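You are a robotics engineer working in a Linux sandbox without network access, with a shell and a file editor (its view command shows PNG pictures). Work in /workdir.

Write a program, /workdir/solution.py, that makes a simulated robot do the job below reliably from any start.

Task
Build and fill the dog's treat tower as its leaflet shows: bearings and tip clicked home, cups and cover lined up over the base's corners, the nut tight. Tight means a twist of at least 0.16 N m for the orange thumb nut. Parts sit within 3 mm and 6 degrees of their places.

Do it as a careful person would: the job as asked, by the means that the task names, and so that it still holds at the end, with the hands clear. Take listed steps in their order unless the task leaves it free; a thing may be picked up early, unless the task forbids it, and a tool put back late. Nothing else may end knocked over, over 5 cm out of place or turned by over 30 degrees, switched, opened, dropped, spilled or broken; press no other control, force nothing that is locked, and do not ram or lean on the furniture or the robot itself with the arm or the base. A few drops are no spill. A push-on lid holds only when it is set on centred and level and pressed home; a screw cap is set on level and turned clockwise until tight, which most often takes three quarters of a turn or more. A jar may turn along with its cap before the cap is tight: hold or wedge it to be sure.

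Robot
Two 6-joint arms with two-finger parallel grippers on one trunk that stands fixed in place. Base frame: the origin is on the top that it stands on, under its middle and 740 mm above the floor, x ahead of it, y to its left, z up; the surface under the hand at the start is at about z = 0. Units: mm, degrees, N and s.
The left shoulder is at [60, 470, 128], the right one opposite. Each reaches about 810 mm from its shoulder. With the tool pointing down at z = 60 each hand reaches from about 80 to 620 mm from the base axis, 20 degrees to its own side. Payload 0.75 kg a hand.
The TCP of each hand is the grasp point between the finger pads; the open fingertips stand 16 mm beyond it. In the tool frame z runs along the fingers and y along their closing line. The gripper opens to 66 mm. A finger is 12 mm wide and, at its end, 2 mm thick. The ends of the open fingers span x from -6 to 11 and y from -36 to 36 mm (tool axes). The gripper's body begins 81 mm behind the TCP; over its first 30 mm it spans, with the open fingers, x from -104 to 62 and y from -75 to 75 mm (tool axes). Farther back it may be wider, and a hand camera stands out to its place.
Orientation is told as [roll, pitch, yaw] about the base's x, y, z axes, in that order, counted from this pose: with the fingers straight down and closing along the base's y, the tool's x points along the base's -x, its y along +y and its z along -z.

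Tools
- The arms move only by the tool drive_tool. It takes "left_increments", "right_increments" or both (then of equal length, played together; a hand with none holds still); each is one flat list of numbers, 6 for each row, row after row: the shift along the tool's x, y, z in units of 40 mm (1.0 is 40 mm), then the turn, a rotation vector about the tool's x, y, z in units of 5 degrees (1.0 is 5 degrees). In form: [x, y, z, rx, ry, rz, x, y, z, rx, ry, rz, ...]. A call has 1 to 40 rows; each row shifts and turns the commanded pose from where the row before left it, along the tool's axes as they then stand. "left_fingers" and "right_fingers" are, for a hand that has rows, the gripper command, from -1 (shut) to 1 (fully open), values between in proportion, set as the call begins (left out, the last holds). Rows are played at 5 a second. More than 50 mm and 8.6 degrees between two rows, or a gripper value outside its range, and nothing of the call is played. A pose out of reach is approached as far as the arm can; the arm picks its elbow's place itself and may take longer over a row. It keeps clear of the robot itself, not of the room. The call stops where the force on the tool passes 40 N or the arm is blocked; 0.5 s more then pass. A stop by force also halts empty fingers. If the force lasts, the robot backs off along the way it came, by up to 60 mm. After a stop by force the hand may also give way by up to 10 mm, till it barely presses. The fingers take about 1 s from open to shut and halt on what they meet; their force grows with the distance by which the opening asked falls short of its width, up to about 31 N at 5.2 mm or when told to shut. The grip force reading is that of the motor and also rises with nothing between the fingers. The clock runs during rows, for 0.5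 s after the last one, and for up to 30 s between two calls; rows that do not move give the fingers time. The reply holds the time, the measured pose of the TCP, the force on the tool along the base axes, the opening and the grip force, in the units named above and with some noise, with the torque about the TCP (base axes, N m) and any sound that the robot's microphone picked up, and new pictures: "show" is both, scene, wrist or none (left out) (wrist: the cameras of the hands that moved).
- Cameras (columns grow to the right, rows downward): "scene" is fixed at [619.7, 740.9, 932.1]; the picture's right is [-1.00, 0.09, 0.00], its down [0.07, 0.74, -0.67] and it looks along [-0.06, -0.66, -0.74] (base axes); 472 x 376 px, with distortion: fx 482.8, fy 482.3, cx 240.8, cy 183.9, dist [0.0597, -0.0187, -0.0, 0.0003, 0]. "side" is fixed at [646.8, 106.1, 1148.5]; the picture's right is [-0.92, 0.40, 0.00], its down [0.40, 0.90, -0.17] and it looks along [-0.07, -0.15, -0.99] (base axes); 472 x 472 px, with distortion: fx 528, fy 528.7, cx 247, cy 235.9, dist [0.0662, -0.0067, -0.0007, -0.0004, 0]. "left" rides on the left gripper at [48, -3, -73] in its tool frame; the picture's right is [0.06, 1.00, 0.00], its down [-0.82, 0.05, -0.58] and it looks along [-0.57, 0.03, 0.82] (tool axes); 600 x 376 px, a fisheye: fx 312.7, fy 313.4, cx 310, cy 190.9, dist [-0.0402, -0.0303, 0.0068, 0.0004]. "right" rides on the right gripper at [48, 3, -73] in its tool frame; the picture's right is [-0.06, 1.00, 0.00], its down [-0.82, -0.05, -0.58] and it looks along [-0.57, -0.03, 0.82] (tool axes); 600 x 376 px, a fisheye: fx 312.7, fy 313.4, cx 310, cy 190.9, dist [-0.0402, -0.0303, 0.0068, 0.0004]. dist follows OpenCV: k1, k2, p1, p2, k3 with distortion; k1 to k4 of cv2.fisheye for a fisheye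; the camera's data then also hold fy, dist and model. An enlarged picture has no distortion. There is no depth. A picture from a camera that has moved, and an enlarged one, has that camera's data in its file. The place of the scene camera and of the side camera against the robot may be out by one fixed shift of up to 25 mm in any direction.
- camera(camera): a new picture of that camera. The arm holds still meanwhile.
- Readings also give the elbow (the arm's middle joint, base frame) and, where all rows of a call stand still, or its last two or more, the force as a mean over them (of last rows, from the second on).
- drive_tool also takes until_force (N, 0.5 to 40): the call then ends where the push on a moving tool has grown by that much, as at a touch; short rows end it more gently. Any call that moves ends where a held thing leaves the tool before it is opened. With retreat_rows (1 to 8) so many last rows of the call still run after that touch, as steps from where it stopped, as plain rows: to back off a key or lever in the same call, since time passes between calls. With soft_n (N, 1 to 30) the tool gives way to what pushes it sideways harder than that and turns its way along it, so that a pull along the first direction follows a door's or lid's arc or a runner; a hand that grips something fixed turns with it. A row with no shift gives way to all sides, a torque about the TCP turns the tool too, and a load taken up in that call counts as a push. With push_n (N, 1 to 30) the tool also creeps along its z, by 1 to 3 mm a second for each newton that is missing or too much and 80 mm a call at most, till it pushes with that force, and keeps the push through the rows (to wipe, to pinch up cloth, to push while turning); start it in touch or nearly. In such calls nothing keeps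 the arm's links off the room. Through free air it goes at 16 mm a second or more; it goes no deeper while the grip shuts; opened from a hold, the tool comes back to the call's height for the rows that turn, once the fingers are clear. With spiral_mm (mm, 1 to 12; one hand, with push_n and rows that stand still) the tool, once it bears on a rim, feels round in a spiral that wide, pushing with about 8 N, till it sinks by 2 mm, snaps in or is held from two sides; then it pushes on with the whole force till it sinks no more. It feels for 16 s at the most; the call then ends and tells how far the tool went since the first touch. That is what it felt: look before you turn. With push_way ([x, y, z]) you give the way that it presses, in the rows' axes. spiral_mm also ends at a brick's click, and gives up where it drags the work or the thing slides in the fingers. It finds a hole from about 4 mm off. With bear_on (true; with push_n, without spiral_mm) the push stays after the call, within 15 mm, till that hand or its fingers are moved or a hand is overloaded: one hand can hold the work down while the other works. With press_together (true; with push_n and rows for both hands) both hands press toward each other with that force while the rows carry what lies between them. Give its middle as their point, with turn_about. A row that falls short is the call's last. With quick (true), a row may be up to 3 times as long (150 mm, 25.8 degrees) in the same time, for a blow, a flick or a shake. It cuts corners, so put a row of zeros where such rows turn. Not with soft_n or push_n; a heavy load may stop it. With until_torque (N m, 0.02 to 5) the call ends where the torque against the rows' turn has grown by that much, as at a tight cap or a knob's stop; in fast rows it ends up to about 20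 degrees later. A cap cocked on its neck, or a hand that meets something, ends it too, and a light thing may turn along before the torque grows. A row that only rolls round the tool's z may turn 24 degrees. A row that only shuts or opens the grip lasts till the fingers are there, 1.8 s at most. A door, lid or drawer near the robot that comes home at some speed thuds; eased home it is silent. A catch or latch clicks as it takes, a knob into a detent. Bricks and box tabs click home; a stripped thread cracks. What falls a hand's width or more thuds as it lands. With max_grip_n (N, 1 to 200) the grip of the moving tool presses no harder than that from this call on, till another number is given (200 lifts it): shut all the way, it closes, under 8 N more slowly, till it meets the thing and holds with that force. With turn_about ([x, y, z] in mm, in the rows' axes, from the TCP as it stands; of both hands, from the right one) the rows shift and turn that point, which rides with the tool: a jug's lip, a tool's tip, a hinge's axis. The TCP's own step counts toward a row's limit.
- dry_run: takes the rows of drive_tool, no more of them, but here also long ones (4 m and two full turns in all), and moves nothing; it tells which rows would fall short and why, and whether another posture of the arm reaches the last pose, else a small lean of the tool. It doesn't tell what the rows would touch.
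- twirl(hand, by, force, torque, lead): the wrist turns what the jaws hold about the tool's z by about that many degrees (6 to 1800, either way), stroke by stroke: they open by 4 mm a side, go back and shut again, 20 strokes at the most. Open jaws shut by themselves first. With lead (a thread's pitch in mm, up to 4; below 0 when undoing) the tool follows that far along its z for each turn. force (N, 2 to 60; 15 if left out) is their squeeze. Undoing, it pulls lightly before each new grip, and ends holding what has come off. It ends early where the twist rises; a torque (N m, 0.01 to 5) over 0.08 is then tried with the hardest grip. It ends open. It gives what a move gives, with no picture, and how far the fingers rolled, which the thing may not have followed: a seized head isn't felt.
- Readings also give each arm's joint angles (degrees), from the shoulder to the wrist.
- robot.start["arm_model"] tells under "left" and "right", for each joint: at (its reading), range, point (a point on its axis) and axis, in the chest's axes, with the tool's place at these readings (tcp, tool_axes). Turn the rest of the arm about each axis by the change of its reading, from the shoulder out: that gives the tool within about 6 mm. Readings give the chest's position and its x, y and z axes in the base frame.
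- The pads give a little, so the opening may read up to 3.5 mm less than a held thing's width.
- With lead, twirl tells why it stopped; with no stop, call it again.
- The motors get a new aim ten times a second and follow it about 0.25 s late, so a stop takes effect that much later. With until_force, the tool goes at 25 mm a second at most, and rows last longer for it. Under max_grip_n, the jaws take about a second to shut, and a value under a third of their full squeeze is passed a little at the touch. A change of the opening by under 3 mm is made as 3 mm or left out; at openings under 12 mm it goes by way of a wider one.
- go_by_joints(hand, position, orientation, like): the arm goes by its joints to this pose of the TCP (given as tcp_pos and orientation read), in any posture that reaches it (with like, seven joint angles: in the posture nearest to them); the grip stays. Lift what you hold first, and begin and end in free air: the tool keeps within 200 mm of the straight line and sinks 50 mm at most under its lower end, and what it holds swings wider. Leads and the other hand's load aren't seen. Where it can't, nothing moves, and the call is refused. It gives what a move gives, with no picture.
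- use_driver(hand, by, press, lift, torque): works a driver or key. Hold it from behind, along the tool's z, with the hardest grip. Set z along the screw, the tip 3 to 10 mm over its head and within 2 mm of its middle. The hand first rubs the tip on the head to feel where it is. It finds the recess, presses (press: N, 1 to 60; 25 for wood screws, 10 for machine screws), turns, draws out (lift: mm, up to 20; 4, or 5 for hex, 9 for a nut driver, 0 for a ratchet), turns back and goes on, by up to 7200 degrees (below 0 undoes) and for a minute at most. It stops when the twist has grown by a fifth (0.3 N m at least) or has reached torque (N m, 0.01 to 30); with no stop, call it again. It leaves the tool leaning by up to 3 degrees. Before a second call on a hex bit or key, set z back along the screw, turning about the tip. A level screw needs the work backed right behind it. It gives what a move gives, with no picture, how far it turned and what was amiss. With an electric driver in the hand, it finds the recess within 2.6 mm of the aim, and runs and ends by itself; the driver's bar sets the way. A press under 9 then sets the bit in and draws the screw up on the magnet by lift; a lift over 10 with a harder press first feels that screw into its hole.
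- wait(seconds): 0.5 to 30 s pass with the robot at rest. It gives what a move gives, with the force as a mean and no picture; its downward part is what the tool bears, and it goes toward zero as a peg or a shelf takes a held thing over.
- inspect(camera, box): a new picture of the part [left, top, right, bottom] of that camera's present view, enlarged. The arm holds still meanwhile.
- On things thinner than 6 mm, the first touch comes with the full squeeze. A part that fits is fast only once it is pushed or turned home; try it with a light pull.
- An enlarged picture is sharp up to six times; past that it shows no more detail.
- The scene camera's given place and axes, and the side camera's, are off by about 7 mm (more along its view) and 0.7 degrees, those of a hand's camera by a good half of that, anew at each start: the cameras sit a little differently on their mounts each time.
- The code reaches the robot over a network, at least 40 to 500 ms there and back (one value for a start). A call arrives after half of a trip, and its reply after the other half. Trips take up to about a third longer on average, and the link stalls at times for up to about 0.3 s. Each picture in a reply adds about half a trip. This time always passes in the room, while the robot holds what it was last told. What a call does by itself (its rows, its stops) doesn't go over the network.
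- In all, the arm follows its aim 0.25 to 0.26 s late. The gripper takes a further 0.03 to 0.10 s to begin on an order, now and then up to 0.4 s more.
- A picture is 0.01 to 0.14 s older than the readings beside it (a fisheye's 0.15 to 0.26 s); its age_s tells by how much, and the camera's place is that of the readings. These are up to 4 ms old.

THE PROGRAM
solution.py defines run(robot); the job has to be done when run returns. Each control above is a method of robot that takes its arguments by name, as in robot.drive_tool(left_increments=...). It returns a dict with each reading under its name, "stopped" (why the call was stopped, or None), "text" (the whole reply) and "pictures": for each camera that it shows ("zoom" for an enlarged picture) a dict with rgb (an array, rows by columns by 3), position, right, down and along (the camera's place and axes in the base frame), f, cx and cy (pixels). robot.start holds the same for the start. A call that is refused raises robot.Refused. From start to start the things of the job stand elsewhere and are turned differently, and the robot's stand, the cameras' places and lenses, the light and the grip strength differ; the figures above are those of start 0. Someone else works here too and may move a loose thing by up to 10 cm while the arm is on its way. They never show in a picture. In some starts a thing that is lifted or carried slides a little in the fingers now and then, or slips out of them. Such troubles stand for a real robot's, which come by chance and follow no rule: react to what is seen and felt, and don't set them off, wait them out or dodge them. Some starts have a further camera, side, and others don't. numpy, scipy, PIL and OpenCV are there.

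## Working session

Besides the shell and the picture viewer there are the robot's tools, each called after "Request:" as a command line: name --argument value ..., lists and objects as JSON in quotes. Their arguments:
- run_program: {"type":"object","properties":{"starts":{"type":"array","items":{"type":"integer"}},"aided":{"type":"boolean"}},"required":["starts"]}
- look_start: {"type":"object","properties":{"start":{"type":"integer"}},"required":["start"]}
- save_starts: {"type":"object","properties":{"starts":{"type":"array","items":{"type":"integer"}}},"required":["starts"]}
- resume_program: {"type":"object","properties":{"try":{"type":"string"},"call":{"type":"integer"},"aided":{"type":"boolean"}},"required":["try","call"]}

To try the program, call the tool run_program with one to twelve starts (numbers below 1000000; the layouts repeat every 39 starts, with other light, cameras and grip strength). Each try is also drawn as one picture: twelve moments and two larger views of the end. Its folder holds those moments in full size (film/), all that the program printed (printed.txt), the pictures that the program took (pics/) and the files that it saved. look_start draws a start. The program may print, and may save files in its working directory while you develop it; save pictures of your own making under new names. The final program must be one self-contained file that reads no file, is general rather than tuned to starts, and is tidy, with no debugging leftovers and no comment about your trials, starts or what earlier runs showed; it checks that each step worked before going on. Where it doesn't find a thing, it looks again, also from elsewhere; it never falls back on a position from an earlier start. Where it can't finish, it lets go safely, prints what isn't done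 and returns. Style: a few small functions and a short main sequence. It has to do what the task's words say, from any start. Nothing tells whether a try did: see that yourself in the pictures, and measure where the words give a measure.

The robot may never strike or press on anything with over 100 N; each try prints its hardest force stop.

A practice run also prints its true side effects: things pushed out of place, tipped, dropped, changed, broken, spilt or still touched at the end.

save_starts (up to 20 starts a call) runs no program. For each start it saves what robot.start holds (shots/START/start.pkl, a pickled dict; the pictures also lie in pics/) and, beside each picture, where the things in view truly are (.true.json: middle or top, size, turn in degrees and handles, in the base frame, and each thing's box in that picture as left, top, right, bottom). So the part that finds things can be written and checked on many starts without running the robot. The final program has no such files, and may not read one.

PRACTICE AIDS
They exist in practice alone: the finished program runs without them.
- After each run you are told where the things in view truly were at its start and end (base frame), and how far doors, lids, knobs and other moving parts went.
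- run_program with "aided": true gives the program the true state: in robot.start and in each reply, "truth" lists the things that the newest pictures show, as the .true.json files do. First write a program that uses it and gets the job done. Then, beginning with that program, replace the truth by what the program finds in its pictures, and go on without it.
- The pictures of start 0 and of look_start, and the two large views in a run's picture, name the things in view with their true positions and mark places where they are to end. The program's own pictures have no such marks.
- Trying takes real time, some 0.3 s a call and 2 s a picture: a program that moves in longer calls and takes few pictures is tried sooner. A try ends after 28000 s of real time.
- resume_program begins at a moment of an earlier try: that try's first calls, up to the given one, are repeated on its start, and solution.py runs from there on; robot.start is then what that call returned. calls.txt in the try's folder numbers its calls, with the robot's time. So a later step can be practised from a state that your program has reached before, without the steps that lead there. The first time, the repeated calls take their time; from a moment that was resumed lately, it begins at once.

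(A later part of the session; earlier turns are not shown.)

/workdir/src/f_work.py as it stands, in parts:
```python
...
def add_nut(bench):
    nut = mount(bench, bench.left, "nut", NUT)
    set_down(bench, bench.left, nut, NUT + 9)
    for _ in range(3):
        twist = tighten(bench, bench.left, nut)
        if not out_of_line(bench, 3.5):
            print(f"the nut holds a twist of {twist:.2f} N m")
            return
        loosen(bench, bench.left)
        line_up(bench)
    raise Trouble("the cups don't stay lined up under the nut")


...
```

Request:
run_program --starts '[3111,3109,3101,3102,3112,3113,3114,3115,3116,3117,3118,3119]' --aided true

```text
start 3111: the program ran to its end; ended at 1412 s after 915 calls; force stops 0; side effects: none; picture: runs/057_start3111/film.png
truly, at the start (base frame, mm): cup tier middle [601.0, -170.0, 19.0], turned 90.0 degrees; liver treat middle [625.0, 195.0, 17.0], turned 90.0 degrees; liver treat middle [570.0, 255.0, 17.0], turned 140.0 degrees; liver treat middle [515.0, 315.0, 17.0], turned -170.0 degrees; cup tier middle [455.0, -315.0, 19.0], turned 90.0 degrees; spinach treat middle [570.0, 195.0, 17.0], turned 115.0 degrees; spinach treat middle [515.0, 255.0, 17.0], turned 165.0 degrees; spinach treat middle [625.0, 315.0, 17.0], turned -145.0 degrees; cup tier middle [601.0, -315.0, 19.0], turned 90.0 degrees; oat treat middle [515.0, 195.0, 17.0], turned 140.0 degrees; oat treat middle [625.0, 255.0, 17.0], turned -170.0 degrees; oat treat middle [570.0, 315.0, 17.0], turned -120.0 degrees; treat tower cover middle [455.0, -170.0, 17.0], turned 90.0 degrees; skate bearing middle [430.0, 180.0, 19.0], turned 90.0 degrees; skate bearing middle [430.0, 240.0, 19.0], turned 90.0 degrees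; skate bearing middle [430.0, 300.0, 19.0], turned 90.0 degrees
truly, at the end (base frame, mm): cup tier middle [493.0, -9.0, 31.0], turned 89.0 degrees; liver treat middle [529.0, -51.0, 32.0], turned 59.0 degrees; liver treat middle [528.0, 31.0, 32.0], turned 141.0 degrees; liver treat middle [457.0, -8.0, 32.0], turned -166.0 degrees; cup tier middle [493.0, -9.0, 52.0], turned 89.0 degrees; spinach treat middle [528.0, -53.0, 53.0], turned 100.0 degrees; spinach treat middle [528.0, 32.0, 53.0], turned -180.0 degrees; spinach treat middle [457.0, -9.0, 53.0], turned -168.0 degrees; cup tier middle [493.0, -9.0, 73.0], turned 89.0 degrees; oat treat middle [527.0, -50.0, 74.0], turned 138.0 degrees; oat treat middle [529.0, 31.0, 74.0], turned 176.0 degrees; oat treat middle [459.0, -10.0, 74.0], turned -126.0 degrees; treat tower cover middle [493.0, -9.0, 92.0], turned 91.0 degrees; skate bearing middle [505.0, -9.0, 39.0], turned 116.0 degrees; skate bearing middle [505.0, -9.0, 60.0], turned 107.0 degrees; skate bearing middle [505.0, -9.0, 81.0], turned 98.0 degrees
SUMMARY from 18:19:07, 2385 s {'go_by_joints': 57, 'drive_tool': 1883, 'camera': 22, 'inspect': 353} cpu 66: 18 parts, worst 0.43

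start 3109: the program ran to its end; ended at 1436 s after 928 calls; force stops 0; side effects: none; picture: runs/057_start3109/film.png
truly, at the start (base frame, mm): cup tier middle [601.0, -170.0, 19.0], turned 90.0 degrees; liver treat middle [625.0, 195.0, 17.0], turned 90.0 degrees; liver treat middle [570.0, 255.0, 17.0], turned 140.0 degrees; liver treat middle [515.0, 315.0, 17.0], turned -170.0 degrees; cup tier middle [455.0, -315.0, 19.0], turned 90.0 degrees; spinach treat middle [570.0, 195.0, 17.0], turned 115.0 degrees; spinach treat middle [515.0, 255.0, 17.0], turned 165.0 degrees; spinach treat middle [625.0, 315.0, 17.0], turned -145.0 degrees; cup tier middle [601.0, -315.0, 19.0], turned 90.0 degrees; oat treat middle [515.0, 195.0, 17.0], turned 140.0 degrees; oat treat middle [625.0, 255.0, 17.0], turned -170.0 degrees; oat treat middle [570.0, 315.0, 17.0], turned -120.0 degrees; treat tower cover middle [455.0, -170.0, 17.0], turned 90.0 degrees; skate bearing middle [430.0, 180.0, 19.0], turned 90.0 degrees; skate bearing middle [430.0, 240.0, 19.0], turned 90.0 degrees; skate bearing middle [430.0, 300.0, 19.0], turned 90.0 degrees
truly, at the end (base frame, mm): cup tier middle [493.0, -9.0, 31.0], turned 89.0 degrees; liver treat middle [528.0, -50.0, 32.0], turned 57.0 degrees; liver treat middle [529.0, 32.0, 32.0], turned 134.0 degrees; liver treat middle [457.0, -9.0, 32.0], turned -165.0 degrees; cup tier middle [493.0, -9.0, 52.0], turned 90.0 degrees; spinach treat middle [527.0, -50.0, 53.0], turned 96.0 degrees; spinach treat middle [529.0, 33.0, 53.0], turned 178.0 degrees; spinach treat middle [456.0, -9.0, 53.0], turned -170.0 degrees; cup tier middle [493.0, -10.0, 73.0], turned 90.0 degrees; oat treat middle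 [529.0, -51.0, 74.0], turned 136.0 degrees; oat treat middle [528.0, 32.0, 74.0], turned 174.0 degrees; oat treat middle [456.0, -8.0, 74.0], turned -131.0 degrees; treat tower cover middle [493.0, -9.0, 92.0], turned 89.0 degrees; skate bearing middle [505.0, -9.0, 39.0], turned 118.0 degrees; skate bearing middle [505.0, -9.0, 60.0], turned 115.0 degrees; skate bearing middle [505.0, -10.0, 81.0], turned 96.0 degrees
SUMMARY from 18:19:11, 2428 s {'go_by_joints': 56, 'drive_tool': 1948, 'camera': 24, 'inspect': 326} cpu 66: 18 parts, worst 0.50

start 3101: the program ran to its end; ended at 1594 s after 929 calls; force stops 0; side effects: none; picture: runs/057_start3101/film.png
truly, at the start (base frame, mm): cup tier middle [601.0, -170.0, 19.0], turned 90.0 degrees; liver treat middle [625.0, 195.0, 17.0], turned 90.0 degrees; liver treat middle [570.0, 255.0, 17.0], turned 140.0 degrees; liver treat middle [515.0, 315.0, 17.0], turned -170.0 degrees; cup tier middle [455.0, -315.0, 19.0], turned 90.0 degrees; spinach treat middle [570.0, 195.0, 17.0], turned 115.0 degrees; spinach treat middle [515.0, 255.0, 17.0], turned 165.0 degrees; spinach treat middle [625.0, 315.0, 17.0], turned -145.0 degrees; cup tier middle [601.0, -315.0, 19.0], turned 90.0 degrees; oat treat middle [515.0, 195.0, 17.0], turned 140.0 degrees; oat treat middle [625.0, 255.0, 17.0], turned -170.0 degrees; oat treat middle [570.0, 315.0, 17.0], turned -120.0 degrees; treat tower cover middle [455.0, -170.0, 17.0], turned 90.0 degrees; skate bearing middle [430.0, 180.0, 19.0], turned 90.0 degrees; skate bearing middle [430.0, 240.0, 19.0], turned 90.0 degrees; skate bearing middle [430.0, 300.0, 19.0], turned 90.0 degrees
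truly, at the end (base frame, mm): cup tier middle [493.0, -8.0, 31.0], turned 90.0 degrees; liver treat middle [529.0, -50.0, 32.0], turned 53.0 degrees; liver treat middle [529.0, 34.0, 32.0], turned 134.0 degrees; liver treat middle [457.0, -8.0, 32.0], turned -169.0 degrees; cup tier middle [493.0, -9.0, 52.0], turned 91.0 degrees; spinach treat middle [529.0, -49.0, 53.0], turned 92.0 degrees; spinach treat middle [529.0, 33.0, 53.0], turned 177.0 degrees; spinach treat middle [458.0, -9.0, 52.0], turned -174.0 degrees; cup tier middle [493.0, -9.0, 73.0], turned 90.0 degrees; oat treat middle [530.0, -48.0, 74.0], turned 134.0 degrees; oat treat middle [525.0, 35.0, 74.0], turned 171.0 degrees; oat treat middle [456.0, -9.0, 73.0], turned -131.0 degrees; treat tower cover middle [493.0, -8.0, 92.0], turned 90.0 degrees; skate bearing middle [505.0, -8.0, 39.0], turned 118.0 degrees; skate bearing middle [505.0, -9.0, 60.0], turned 108.0 degrees; skate bearing middle [505.0, -9.0, 81.0], turned 99.0 degrees
SUMMARY from 18:18:53, 2606 s {'go_by_joints': 62, 'drive_tool': 2041, 'camera': 23, 'inspect': 408} cpu 67: 18 parts, worst 0.38 | BIND

start 3102: the program ran to its end; ended at 1401 s after 908 calls; force stops 0; side effects: none; picture: runs/057_start3102/film.png
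truly, at the start (base frame, mm): cup tier middle [601.0, -170.0, 19.0], turned 90.0 degrees; liver treat middle [625.0, 195.0, 17.0], turned 90.0 degrees; liver treat middle [570.0, 255.0, 17.0], turned 140.0 degrees; liver treat middle [515.0, 315.0, 17.0], turned -170.0 degrees; cup tier middle [455.0, -315.0, 19.0], turned 90.0 degrees; spinach treat middle [570.0, 195.0, 17.0], turned 115.0 degrees; spinach treat middle [515.0, 255.0, 17.0], turned 165.0 degrees; spinach treat middle [625.0, 315.0, 17.0], turned -145.0 degrees; cup tier middle [601.0, -315.0, 19.0], turned 90.0 degrees; oat treat middle [515.0, 195.0, 17.0], turned 140.0 degrees; oat treat middle [625.0, 255.0, 17.0], turned -170.0 degrees; oat treat middle [570.0, 315.0, 17.0], turned -120.0 degrees; treat tower cover middle [455.0, -170.0, 17.0], turned 90.0 degrees; skate bearing middle [430.0, 180.0, 19.0], turned 90.0 degrees; skate bearing middle [430.0, 240.0, 19.0], turned 90.0 degrees; skate bearing middle [430.0, 300.0, 19.0], turned 90.0 degrees
truly, at the end (base frame, mm): cup tier middle [493.0, -9.0, 31.0], turned 89.0 degrees; liver treat middle [528.0, -52.0, 32.0], turned 46.0 degrees; liver treat middle [529.0, 30.0, 32.0], turned 138.0 degrees; liver treat middle [456.0, -9.0, 32.0], turned -169.0 degrees; cup tier middle [493.0, -10.0, 52.0], turned 89.0 degrees; spinach treat middle [528.0, -53.0, 53.0], turned 97.0 degrees; spinach treat middle [528.0, 31.0, 53.0], turned 178.0 degrees; spinach treat middle [456.0, -7.0, 53.0], turned -173.0 degrees; cup tier middle [493.0, -10.0, 73.0], turned 88.0 degrees; oat treat middle [525.0, -52.0, 74.0], turned 133.0 degrees; oat treat middle [528.0, 30.0, 74.0], turned 173.0 degrees; oat treat middle [457.0, -9.0, 74.0], turned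 -130.0 degrees; treat tower cover middle [493.0, -10.0, 92.0], turned 90.0 degrees; skate bearing middle [505.0, -10.0, 39.0], turned 113.0 degrees; skate bearing middle [505.0, -10.0, 60.0], turned 103.0 degrees; skate bearing middle [505.0, -10.0, 81.0], turned 97.0 degrees
SUMMARY from 18:18:52, 2409 s {'go_by_joints': 56, 'drive_tool': 1905, 'camera': 24, 'inspect': 356} cpu 65: 18 parts, worst 0.48

start 3112: the program ran to its end; ended at 1481 s after 950 calls; force stops 0; side effects: none; picture: runs/057_start3112/film.png
truly, at the start (base frame, mm): cup tier middle [601.0, -170.0, 19.0], turned 90.0 degrees; liver treat middle [625.0, 195.0, 17.0], turned 90.0 degrees; liver treat middle [570.0, 255.0, 17.0], turned 140.0 degrees; liver treat middle [515.0, 315.0, 17.0], turned -170.0 degrees; cup tier middle [455.0, -315.0, 19.0], turned 90.0 degrees; spinach treat middle [570.0, 195.0, 17.0], turned 115.0 degrees; spinach treat middle [515.0, 255.0, 17.0], turned 165.0 degrees; spinach treat middle [625.0, 315.0, 17.0], turned -145.0 degrees; cup tier middle [601.0, -315.0, 19.0], turned 90.0 degrees; oat treat middle [515.0, 195.0, 17.0], turned 140.0 degrees; oat treat middle [625.0, 255.0, 17.0], turned -170.0 degrees; oat treat middle [570.0, 315.0, 17.0], turned -120.0 degrees; treat tower cover middle [455.0, -170.0, 17.0], turned 90.0 degrees; skate bearing middle [430.0, 180.0, 19.0], turned 90.0 degrees; skate bearing middle [430.0, 240.0, 19.0], turned 90.0 degrees; skate bearing middle [430.0, 300.0, 19.0], turned 90.0 degrees
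truly, at the end (base frame, mm): cup tier middle [493.0, -11.0, 31.0], turned 90.0 degrees; liver treat middle [531.0, -51.0, 32.0], turned 59.0 degrees; liver treat middle [528.0, 30.0, 32.0], turned 139.0 degrees; liver treat middle [458.0, -10.0, 32.0], turned -167.0 degrees; cup tier middle [494.0, -11.0, 52.0], turned 89.0 degrees; spinach treat middle [528.0, -54.0, 53.0], turned 95.0 degrees; spinach treat middle [529.0, 30.0, 53.0], turned 179.0 degrees; spinach treat middle [457.0, -9.0, 53.0], turned -171.0 degrees; cup tier middle [494.0, -11.0, 73.0], turned 91.0 degrees; oat treat middle [530.0, -54.0, 73.0], turned 135.0 degrees; oat treat middle [528.0, 30.0, 73.0], turned 174.0 degrees; oat treat middle [459.0, -10.0, 74.0], turned -130.0 degrees; treat tower cover middle [493.0, -11.0, 92.0], turned 89.0 degrees; skate bearing middle [505.0, -11.0, 39.0], turned 118.0 degrees; skate bearing middle [506.0, -11.0, 60.0], turned 106.0 degrees; skate bearing middle [506.0, -11.0, 81.0], turned 98.0 degrees
SUMMARY from 18:19:31, 2456 s {'go_by_joints': 56, 'drive_tool': 1989, 'camera': 21, 'inspect': 322} cpu 67: 18 parts, worst 0.50 | BIND

start 3113: the program ran to its end; ended at 1918 s after 1068 calls; force stops 0; side effects: none; picture: runs/057_start3113/film.png
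truly, at the start (base frame, mm): cup tier middle [601.0, -170.0, 19.0], turned 90.0 degrees; liver treat middle [625.0, 195.0, 17.0], turned 90.0 degrees; liver treat middle [570.0, 255.0, 17.0], turned 140.0 degrees; liver treat middle [515.0, 315.0, 17.0], turned -170.0 degrees; cup tier middle [455.0, -315.0, 19.0], turned 90.0 degrees; spinach treat middle [570.0, 195.0, 17.0], turned 115.0 degrees; spinach treat middle [515.0, 255.0, 17.0], turned 165.0 degrees; spinach treat middle [625.0, 315.0, 17.0], turned -145.0 degrees; cup tier middle [601.0, -315.0, 19.0], turned 90.0 degrees; oat treat middle [515.0, 195.0, 17.0], turned 140.0 degrees; oat treat middle [625.0, 255.0, 17.0], turned -170.0 degrees; oat treat middle [570.0, 315.0, 17.0], turned -120.0 degrees; treat tower cover middle [455.0, -170.0, 17.0], turned 90.0 degrees; skate bearing middle [430.0, 180.0, 19.0], turned 90.0 degrees; skate bearing middle [430.0, 240.0, 19.0], turned 90.0 degrees; skate bearing middle [430.0, 300.0, 19.0], turned 90.0 degrees
truly, at the end (base frame, mm): cup tier middle [493.0, -9.0, 31.0], turned 89.0 degrees; liver treat middle [529.0, -52.0, 32.0], turned 61.0 degrees; liver treat middle [529.0, 31.0, 32.0], turned 138.0 degrees; liver treat middle [457.0, -9.0, 32.0], turned -169.0 degrees; cup tier middle [493.0, -9.0, 52.0], turned 89.0 degrees; spinach treat middle [528.0, -51.0, 53.0], turned 96.0 degrees; spinach treat middle [527.0, 31.0, 53.0], turned 179.0 degrees; spinach treat middle [457.0, -9.0, 53.0], turned -170.0 degrees; cup tier middle [493.0, -9.0, 73.0], turned 89.0 degrees; oat treat middle [527.0, -52.0, 74.0], turned 134.0 degrees; oat treat middle [527.0, 31.0, 74.0], turned 175.0 degrees; oat treat middle [457.0, -8.0, 74.0], turned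 -131.0 degrees; treat tower cover middle [493.0, -9.0, 92.0], turned 90.0 degrees; skate bearing middle [505.0, -10.0, 39.0], turned 116.0 degrees; skate bearing middle [505.0, -9.0, 60.0], turned 107.0 degrees; skate bearing middle [505.0, -9.0, 81.0], turned 97.0 degrees
SUMMARY from 18:18:50, 3099 s {'go_by_joints': 74, 'drive_tool': 2438, 'camera': 25, 'inspect': 480} cpu 77: 18 parts, worst 0.46

start 3114: the program ran to its end; ended at 1432 s after 914 calls; force stops 0; side effects: none; picture: runs/057_start3114/film.png
truly, at the start (base frame, mm): cup tier middle [551.0, -220.0, 19.0], turned 90.0 degrees; liver treat middle [575.0, 145.0, 17.0], turned 90.0 degrees; liver treat middle [520.0, 205.0, 17.0], turned 140.0 degrees; liver treat middle [465.0, 265.0, 17.0], turned -170.0 degrees; cup tier middle [405.0, -365.0, 19.0], turned 90.0 degrees; spinach treat middle [520.0, 145.0, 17.0], turned 115.0 degrees; spinach treat middle [465.0, 205.0, 17.0], turned 165.0 degrees; spinach treat middle [575.0, 265.0, 17.0], turned -145.0 degrees; cup tier middle [551.0, -365.0, 19.0], turned 90.0 degrees; oat treat middle [465.0, 145.0, 17.0], turned 140.0 degrees; oat treat middle [575.0, 205.0, 17.0], turned -170.0 degrees; oat treat middle [520.0, 265.0, 17.0], turned -120.0 degrees; treat tower cover middle [405.0, -220.0, 17.0], turned 90.0 degrees; skate bearing middle [380.0, 130.0, 19.0], turned 90.0 degrees; skate bearing middle [380.0, 190.0, 19.0], turned 90.0 degrees; skate bearing middle [380.0, 250.0, 19.0], turned 90.0 degrees
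truly, at the end (base frame, mm): cup tier middle [443.0, -58.0, 31.0], turned 90.0 degrees; liver treat middle [479.0, -99.0, 32.0], turned 67.0 degrees; liver treat middle [479.0, -17.0, 32.0], turned 144.0 degrees; liver treat middle [407.0, -59.0, 32.0], turned -164.0 degrees; cup tier middle [443.0, -59.0, 52.0], turned 90.0 degrees; spinach treat middle [480.0, -102.0, 53.0], turned 106.0 degrees; spinach treat middle [478.0, -17.0, 53.0], turned 177.0 degrees; spinach treat middle [407.0, -59.0, 53.0], turned -163.0 degrees; cup tier middle [443.0, -59.0, 73.0], turned 92.0 degrees; oat treat middle [480.0, -99.0, 74.0], turned 147.0 degrees; oat treat middle [478.0, -15.0, 74.0], turned 178.0 degrees; oat treat middle [407.0, -59.0, 74.0], turned -123.0 degrees; treat tower cover middle [443.0, -59.0, 92.0], turned 90.0 degrees; skate bearing middle [455.0, -58.0, 39.0], turned 126.0 degrees; skate bearing middle [455.0, -59.0, 60.0], turned 119.0 degrees; skate bearing middle [455.0, -59.0, 81.0], turned 94.0 degrees
SUMMARY from 18:19:34, 2526 s {'go_by_joints': 57, 'drive_tool': 1951, 'camera': 27, 'inspect': 420} cpu 65: 18 parts, worst 0.33

start 3115: the program ran to its end; ended at 1719 s after 1009 calls; force stops 0; side effects: none; picture: runs/057_start3115/film.png
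truly, at the start (base frame, mm): cup tier middle [601.0, -170.0, 19.0], turned 90.0 degrees; liver treat middle [625.0, 195.0, 17.0], turned 90.0 degrees; liver treat middle [570.0, 255.0, 17.0], turned 140.0 degrees; liver treat middle [515.0, 315.0, 17.0], turned -170.0 degrees; cup tier middle [455.0, -315.0, 19.0], turned 90.0 degrees; spinach treat middle [570.0, 195.0, 17.0], turned 115.0 degrees; spinach treat middle [515.0, 255.0, 17.0], turned 165.0 degrees; spinach treat middle [625.0, 315.0, 17.0], turned -145.0 degrees; cup tier middle [601.0, -315.0, 19.0], turned 90.0 degrees; oat treat middle [515.0, 195.0, 17.0], turned 140.0 degrees; oat treat middle [625.0, 255.0, 17.0], turned -170.0 degrees; oat treat middle [570.0, 315.0, 17.0], turned -120.0 degrees; treat tower cover middle [455.0, -170.0, 17.0], turned 90.0 degrees; skate bearing middle [430.0, 180.0, 19.0], turned 90.0 degrees; skate bearing middle [430.0, 240.0, 19.0], turned 90.0 degrees; skate bearing middle [430.0, 300.0, 19.0], turned 90.0 degrees
truly, at the end (base frame, mm): cup tier middle [493.0, -9.0, 31.0], turned 90.0 degrees; liver treat middle [529.0, -52.0, 32.0], turned 62.0 degrees; liver treat middle [528.0, 31.0, 32.0], turned 142.0 degrees; liver treat middle [456.0, -9.0, 32.0], turned -165.0 degrees; cup tier middle [493.0, -9.0, 52.0], turned 89.0 degrees; spinach treat middle [528.0, -52.0, 53.0], turned 102.0 degrees; spinach treat middle [529.0, 31.0, 53.0], turned -180.0 degrees; spinach treat middle [457.0, -7.0, 53.0], turned -167.0 degrees; cup tier middle [494.0, -9.0, 73.0], turned 89.0 degrees; oat treat middle [530.0, -50.0, 74.0], turned 138.0 degrees; oat treat middle [527.0, 34.0, 74.0], turned 179.0 degrees; oat treat middle [460.0, -9.0, 74.0], turned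 -126.0 degrees; treat tower cover middle [493.0, -9.0, 92.0], turned 91.0 degrees; skate bearing middle [505.0, -9.0, 39.0], turned 119.0 degrees; skate bearing middle [505.0, -9.0, 60.0], turned 111.0 degrees; skate bearing middle [506.0, -9.0, 81.0], turned 102.0 degrees
SUMMARY from 18:19:09, 2742 s {'go_by_joints': 69, 'drive_tool': 2180, 'camera': 26, 'inspect': 391} cpu 70: 18 parts, worst 0.39 | STOP 229  the held thing left the tool; | SLIP yellow [ -37.05 -305.8    29.  ] | found [ 442.89 -331.42    9.  ] | found [ 575.62 -242.37    9.  ]

start 3116: the program ran to its end; ended at 1571 s after 903 calls; force stops 0; side effects: none; picture: runs/057_start3116/film.png
truly, at the start (base frame, mm): cup tier middle [601.0, -170.0, 19.0], turned 90.0 degrees; liver treat middle [625.0, 195.0, 17.0], turned 90.0 degrees; liver treat middle [570.0, 255.0, 17.0], turned 140.0 degrees; liver treat middle [515.0, 315.0, 17.0], turned -170.0 degrees; cup tier middle [455.0, -315.0, 19.0], turned 90.0 degrees; spinach treat middle [570.0, 195.0, 17.0], turned 115.0 degrees; spinach treat middle [515.0, 255.0, 17.0], turned 165.0 degrees; spinach treat middle [625.0, 315.0, 17.0], turned -145.0 degrees; cup tier middle [601.0, -315.0, 19.0], turned 90.0 degrees; oat treat middle [515.0, 195.0, 17.0], turned 140.0 degrees; oat treat middle [625.0, 255.0, 17.0], turned -170.0 degrees; oat treat middle [570.0, 315.0, 17.0], turned -120.0 degrees; treat tower cover middle [455.0, -170.0, 17.0], turned 90.0 degrees; skate bearing middle [430.0, 180.0, 19.0], turned 90.0 degrees; skate bearing middle [430.0, 240.0, 19.0], turned 90.0 degrees; skate bearing middle [430.0, 300.0, 19.0], turned 90.0 degrees
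truly, at the end (base frame, mm): cup tier middle [493.0, -9.0, 31.0], turned 89.0 degrees; liver treat middle [528.0, -50.0, 32.0], turned 58.0 degrees; liver treat middle [529.0, 33.0, 32.0], turned 141.0 degrees; liver treat middle [457.0, -9.0, 32.0], turned -168.0 degrees; cup tier middle [493.0, -9.0, 52.0], turned 91.0 degrees; spinach treat middle [529.0, -50.0, 53.0], turned 99.0 degrees; spinach treat middle [528.0, 33.0, 53.0], turned -177.0 degrees; spinach treat middle [456.0, -8.0, 53.0], turned -168.0 degrees; cup tier middle [493.0, -9.0, 73.0], turned 91.0 degrees; oat treat middle [530.0, -49.0, 74.0], turned 138.0 degrees; oat treat middle [526.0, 32.0, 74.0], turned 180.0 degrees; oat treat middle [457.0, -7.0, 74.0], turned -126.0 degrees; treat tower cover middle [493.0, -9.0, 92.0], turned 91.0 degrees; skate bearing middle [505.0, -9.0, 39.0], turned 118.0 degrees; skate bearing middle [505.0, -9.0, 60.0], turned 99.0 degrees; skate bearing middle [505.0, -9.0, 81.0], turned 98.0 degrees
SUMMARY from 18:19:33, 2567 s {'go_by_joints': 65, 'drive_tool': 1983, 'camera': 25, 'inspect': 425} cpu 65: 18 parts, worst 0.37

start 3117: the program ran to its end; ended at 1348 s after 925 calls; force stops 0; side effects: none; picture: runs/057_start3117/film.png
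truly, at the start (base frame, mm): cup tier middle [551.0, -220.0, 19.0], turned 90.0 degrees; liver treat middle [575.0, 145.0, 17.0], turned 90.0 degrees; liver treat middle [520.0, 205.0, 17.0], turned 140.0 degrees; liver treat middle [465.0, 265.0, 17.0], turned -170.0 degrees; cup tier middle [405.0, -365.0, 19.0], turned 90.0 degrees; spinach treat middle [520.0, 145.0, 17.0], turned 115.0 degrees; spinach treat middle [465.0, 205.0, 17.0], turned 165.0 degrees; spinach treat middle [575.0, 265.0, 17.0], turned -145.0 degrees; cup tier middle [551.0, -365.0, 19.0], turned 90.0 degrees; oat treat middle [465.0, 145.0, 17.0], turned 140.0 degrees; oat treat middle [575.0, 205.0, 17.0], turned -170.0 degrees; oat treat middle [520.0, 265.0, 17.0], turned -120.0 degrees; treat tower cover middle [405.0, -220.0, 17.0], turned 90.0 degrees; skate bearing middle [380.0, 130.0, 19.0], turned 90.0 degrees; skate bearing middle [380.0, 190.0, 19.0], turned 90.0 degrees; skate bearing middle [380.0, 250.0, 19.0], turned 90.0 degrees
truly, at the end (base frame, mm): cup tier middle [443.0, -60.0, 31.0], turned 89.0 degrees; liver treat middle [479.0, -101.0, 32.0], turned 65.0 degrees; liver treat middle [479.0, -19.0, 32.0], turned 143.0 degrees; liver treat middle [407.0, -59.0, 32.0], turned -165.0 degrees; cup tier middle [443.0, -60.0, 52.0], turned 89.0 degrees; spinach treat middle [477.0, -103.0, 53.0], turned 103.0 degrees; spinach treat middle [480.0, -19.0, 53.0], turned -179.0 degrees; spinach treat middle [407.0, -59.0, 53.0], turned -164.0 degrees; cup tier middle [443.0, -60.0, 73.0], turned 90.0 degrees; oat treat middle [478.0, -101.0, 74.0], turned 143.0 degrees; oat treat middle [479.0, -18.0, 74.0], turned 177.0 degrees; oat treat middle [406.0, -60.0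, 74.0], turned -127.0 degrees; treat tower cover middle [443.0, -60.0, 92.0], turned 90.0 degrees; skate bearing middle [455.0, -60.0, 39.0], turned 123.0 degrees; skate bearing middle [455.0, -60.0, 60.0], turned 112.0 degrees; skate bearing middle [455.0, -60.0, 81.0], turned 102.0 degrees
SUMMARY from 18:18:53, 2241 s {'go_by_joints': 54, 'drive_tool': 1813, 'camera': 21, 'inspect': 285} cpu 65: 18 parts, worst 0.27 | BIND

start 3118: the program ran to its end; ended at 1414 s after 913 calls; force stops 0; side effects: none; picture: runs/057_start3118/film.png
truly, at the start (base frame, mm): cup tier middle [601.0, -170.0, 19.0], turned 90.0 degrees; liver treat middle [625.0, 195.0, 17.0], turned 90.0 degrees; liver treat middle [570.0, 255.0, 17.0], turned 140.0 degrees; liver treat middle [515.0, 315.0, 17.0], turned -170.0 degrees; cup tier middle [455.0, -315.0, 19.0], turned 90.0 degrees; spinach treat middle [570.0, 195.0, 17.0], turned 115.0 degrees; spinach treat middle [515.0, 255.0, 17.0], turned 165.0 degrees; spinach treat middle [625.0, 315.0, 17.0], turned -145.0 degrees; cup tier middle [601.0, -315.0, 19.0], turned 90.0 degrees; oat treat middle [515.0, 195.0, 17.0], turned 140.0 degrees; oat treat middle [625.0, 255.0, 17.0], turned -170.0 degrees; oat treat middle [570.0, 315.0, 17.0], turned -120.0 degrees; treat tower cover middle [455.0, -170.0, 17.0], turned 90.0 degrees; skate bearing middle [430.0, 180.0, 19.0], turned 90.0 degrees; skate bearing middle [430.0, 240.0, 19.0], turned 90.0 degrees; skate bearing middle [430.0, 300.0, 19.0], turned 90.0 degrees
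truly, at the end (base frame, mm): cup tier middle [493.0, -9.0, 31.0], turned 89.0 degrees; liver treat middle [529.0, -52.0, 32.0], turned 50.0 degrees; liver treat middle [529.0, 32.0, 32.0], turned 134.0 degrees; liver treat middle [456.0, -9.0, 32.0], turned -164.0 degrees; cup tier middle [493.0, -9.0, 52.0], turned 87.0 degrees; spinach treat middle [527.0, -53.0, 53.0], turned 90.0 degrees; spinach treat middle [530.0, 31.0, 53.0], turned 175.0 degrees; spinach treat middle [457.0, -7.0, 53.0], turned -176.0 degrees; cup tier middle [493.0, -10.0, 73.0], turned 90.0 degrees; oat treat middle [529.0, -52.0, 74.0], turned 132.0 degrees; oat treat middle [528.0, 31.0, 74.0], turned 174.0 degrees; oat treat middle [457.0, -9.0, 74.0], turned -135.0 degrees; treat tower cover middle [493.0, -9.0, 92.0], turned 89.0 degrees; skate bearing middle [505.0, -10.0, 39.0], turned 114.0 degrees; skate bearing middle [505.0, -10.0, 60.0], turned 102.0 degrees; skate bearing middle [505.0, -10.0, 81.0], turned 99.0 degrees
SUMMARY from 18:19:11, 2423 s {'go_by_joints': 57, 'drive_tool': 1859, 'camera': 28, 'inspect': 408} cpu 64: 18 parts, worst 0.36 | found [468.24 364.43   9.22] | STOP 505  the held thing left the tool; | missed  | found [647.19 277.04   8.32]

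start 3119: the program ran to its end; ended at 1369 s after 930 calls; force stops 0; side effects: none; picture: runs/057_start3119/film.png
truly, at the start (base frame, mm): cup tier middle [601.0, -170.0, 19.0], turned 90.0 degrees; liver treat middle [625.0, 195.0, 17.0], turned 90.0 degrees; liver treat middle [570.0, 255.0, 17.0], turned 140.0 degrees; liver treat middle [515.0, 315.0, 17.0], turned -170.0 degrees; cup tier middle [455.0, -315.0, 19.0], turned 90.0 degrees; spinach treat middle [570.0, 195.0, 17.0], turned 115.0 degrees; spinach treat middle [515.0, 255.0, 17.0], turned 165.0 degrees; spinach treat middle [625.0, 315.0, 17.0], turned -145.0 degrees; cup tier middle [601.0, -315.0, 19.0], turned 90.0 degrees; oat treat middle [515.0, 195.0, 17.0], turned 140.0 degrees; oat treat middle [625.0, 255.0, 17.0], turned -170.0 degrees; oat treat middle [570.0, 315.0, 17.0], turned -120.0 degrees; treat tower cover middle [455.0, -170.0, 17.0], turned 90.0 degrees; skate bearing middle [430.0, 180.0, 19.0], turned 90.0 degrees; skate bearing middle [430.0, 240.0, 19.0], turned 90.0 degrees; skate bearing middle [430.0, 300.0, 19.0], turned 90.0 degrees
truly, at the end (base frame, mm): cup tier middle [493.0, -9.0, 31.0], turned 89.0 degrees; liver treat middle [528.0, -51.0, 32.0], turned 50.0 degrees; liver treat middle [529.0, 31.0, 32.0], turned 133.0 degrees; liver treat middle [457.0, -8.0, 32.0], turned -171.0 degrees; cup tier middle [493.0, -9.0, 52.0], turned 88.0 degrees; spinach treat middle [527.0, -50.0, 52.0], turned 90.0 degrees; spinach treat middle [530.0, 32.0, 53.0], turned 175.0 degrees; spinach treat middle [457.0, -7.0, 53.0], turned -176.0 degrees; cup tier middle [493.0, -9.0, 73.0], turned 88.0 degrees; oat treat middle [527.0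, -53.0, 73.0], turned 129.0 degrees; oat treat middle [529.0, 31.0, 74.0], turned 169.0 degrees; oat treat middle [458.0, -7.0, 74.0], turned -132.0 degrees; treat tower cover middle [493.0, -9.0, 92.0], turned 89.0 degrees; skate bearing middle [505.0, -10.0, 39.0], turned 113.0 degrees; skate bearing middle [505.0, -10.0, 60.0], turned 98.0 degrees; skate bearing middle [505.0, -10.0, 81.0], turned 97.0 degrees
SUMMARY from 18:19:29, 2280 s {'go_by_joints': 51, 'drive_tool': 1847, 'camera': 30, 'inspect': 282} cpu 65: 18 parts, worst 0.37 | found [632.84  61.04   8.69]
```

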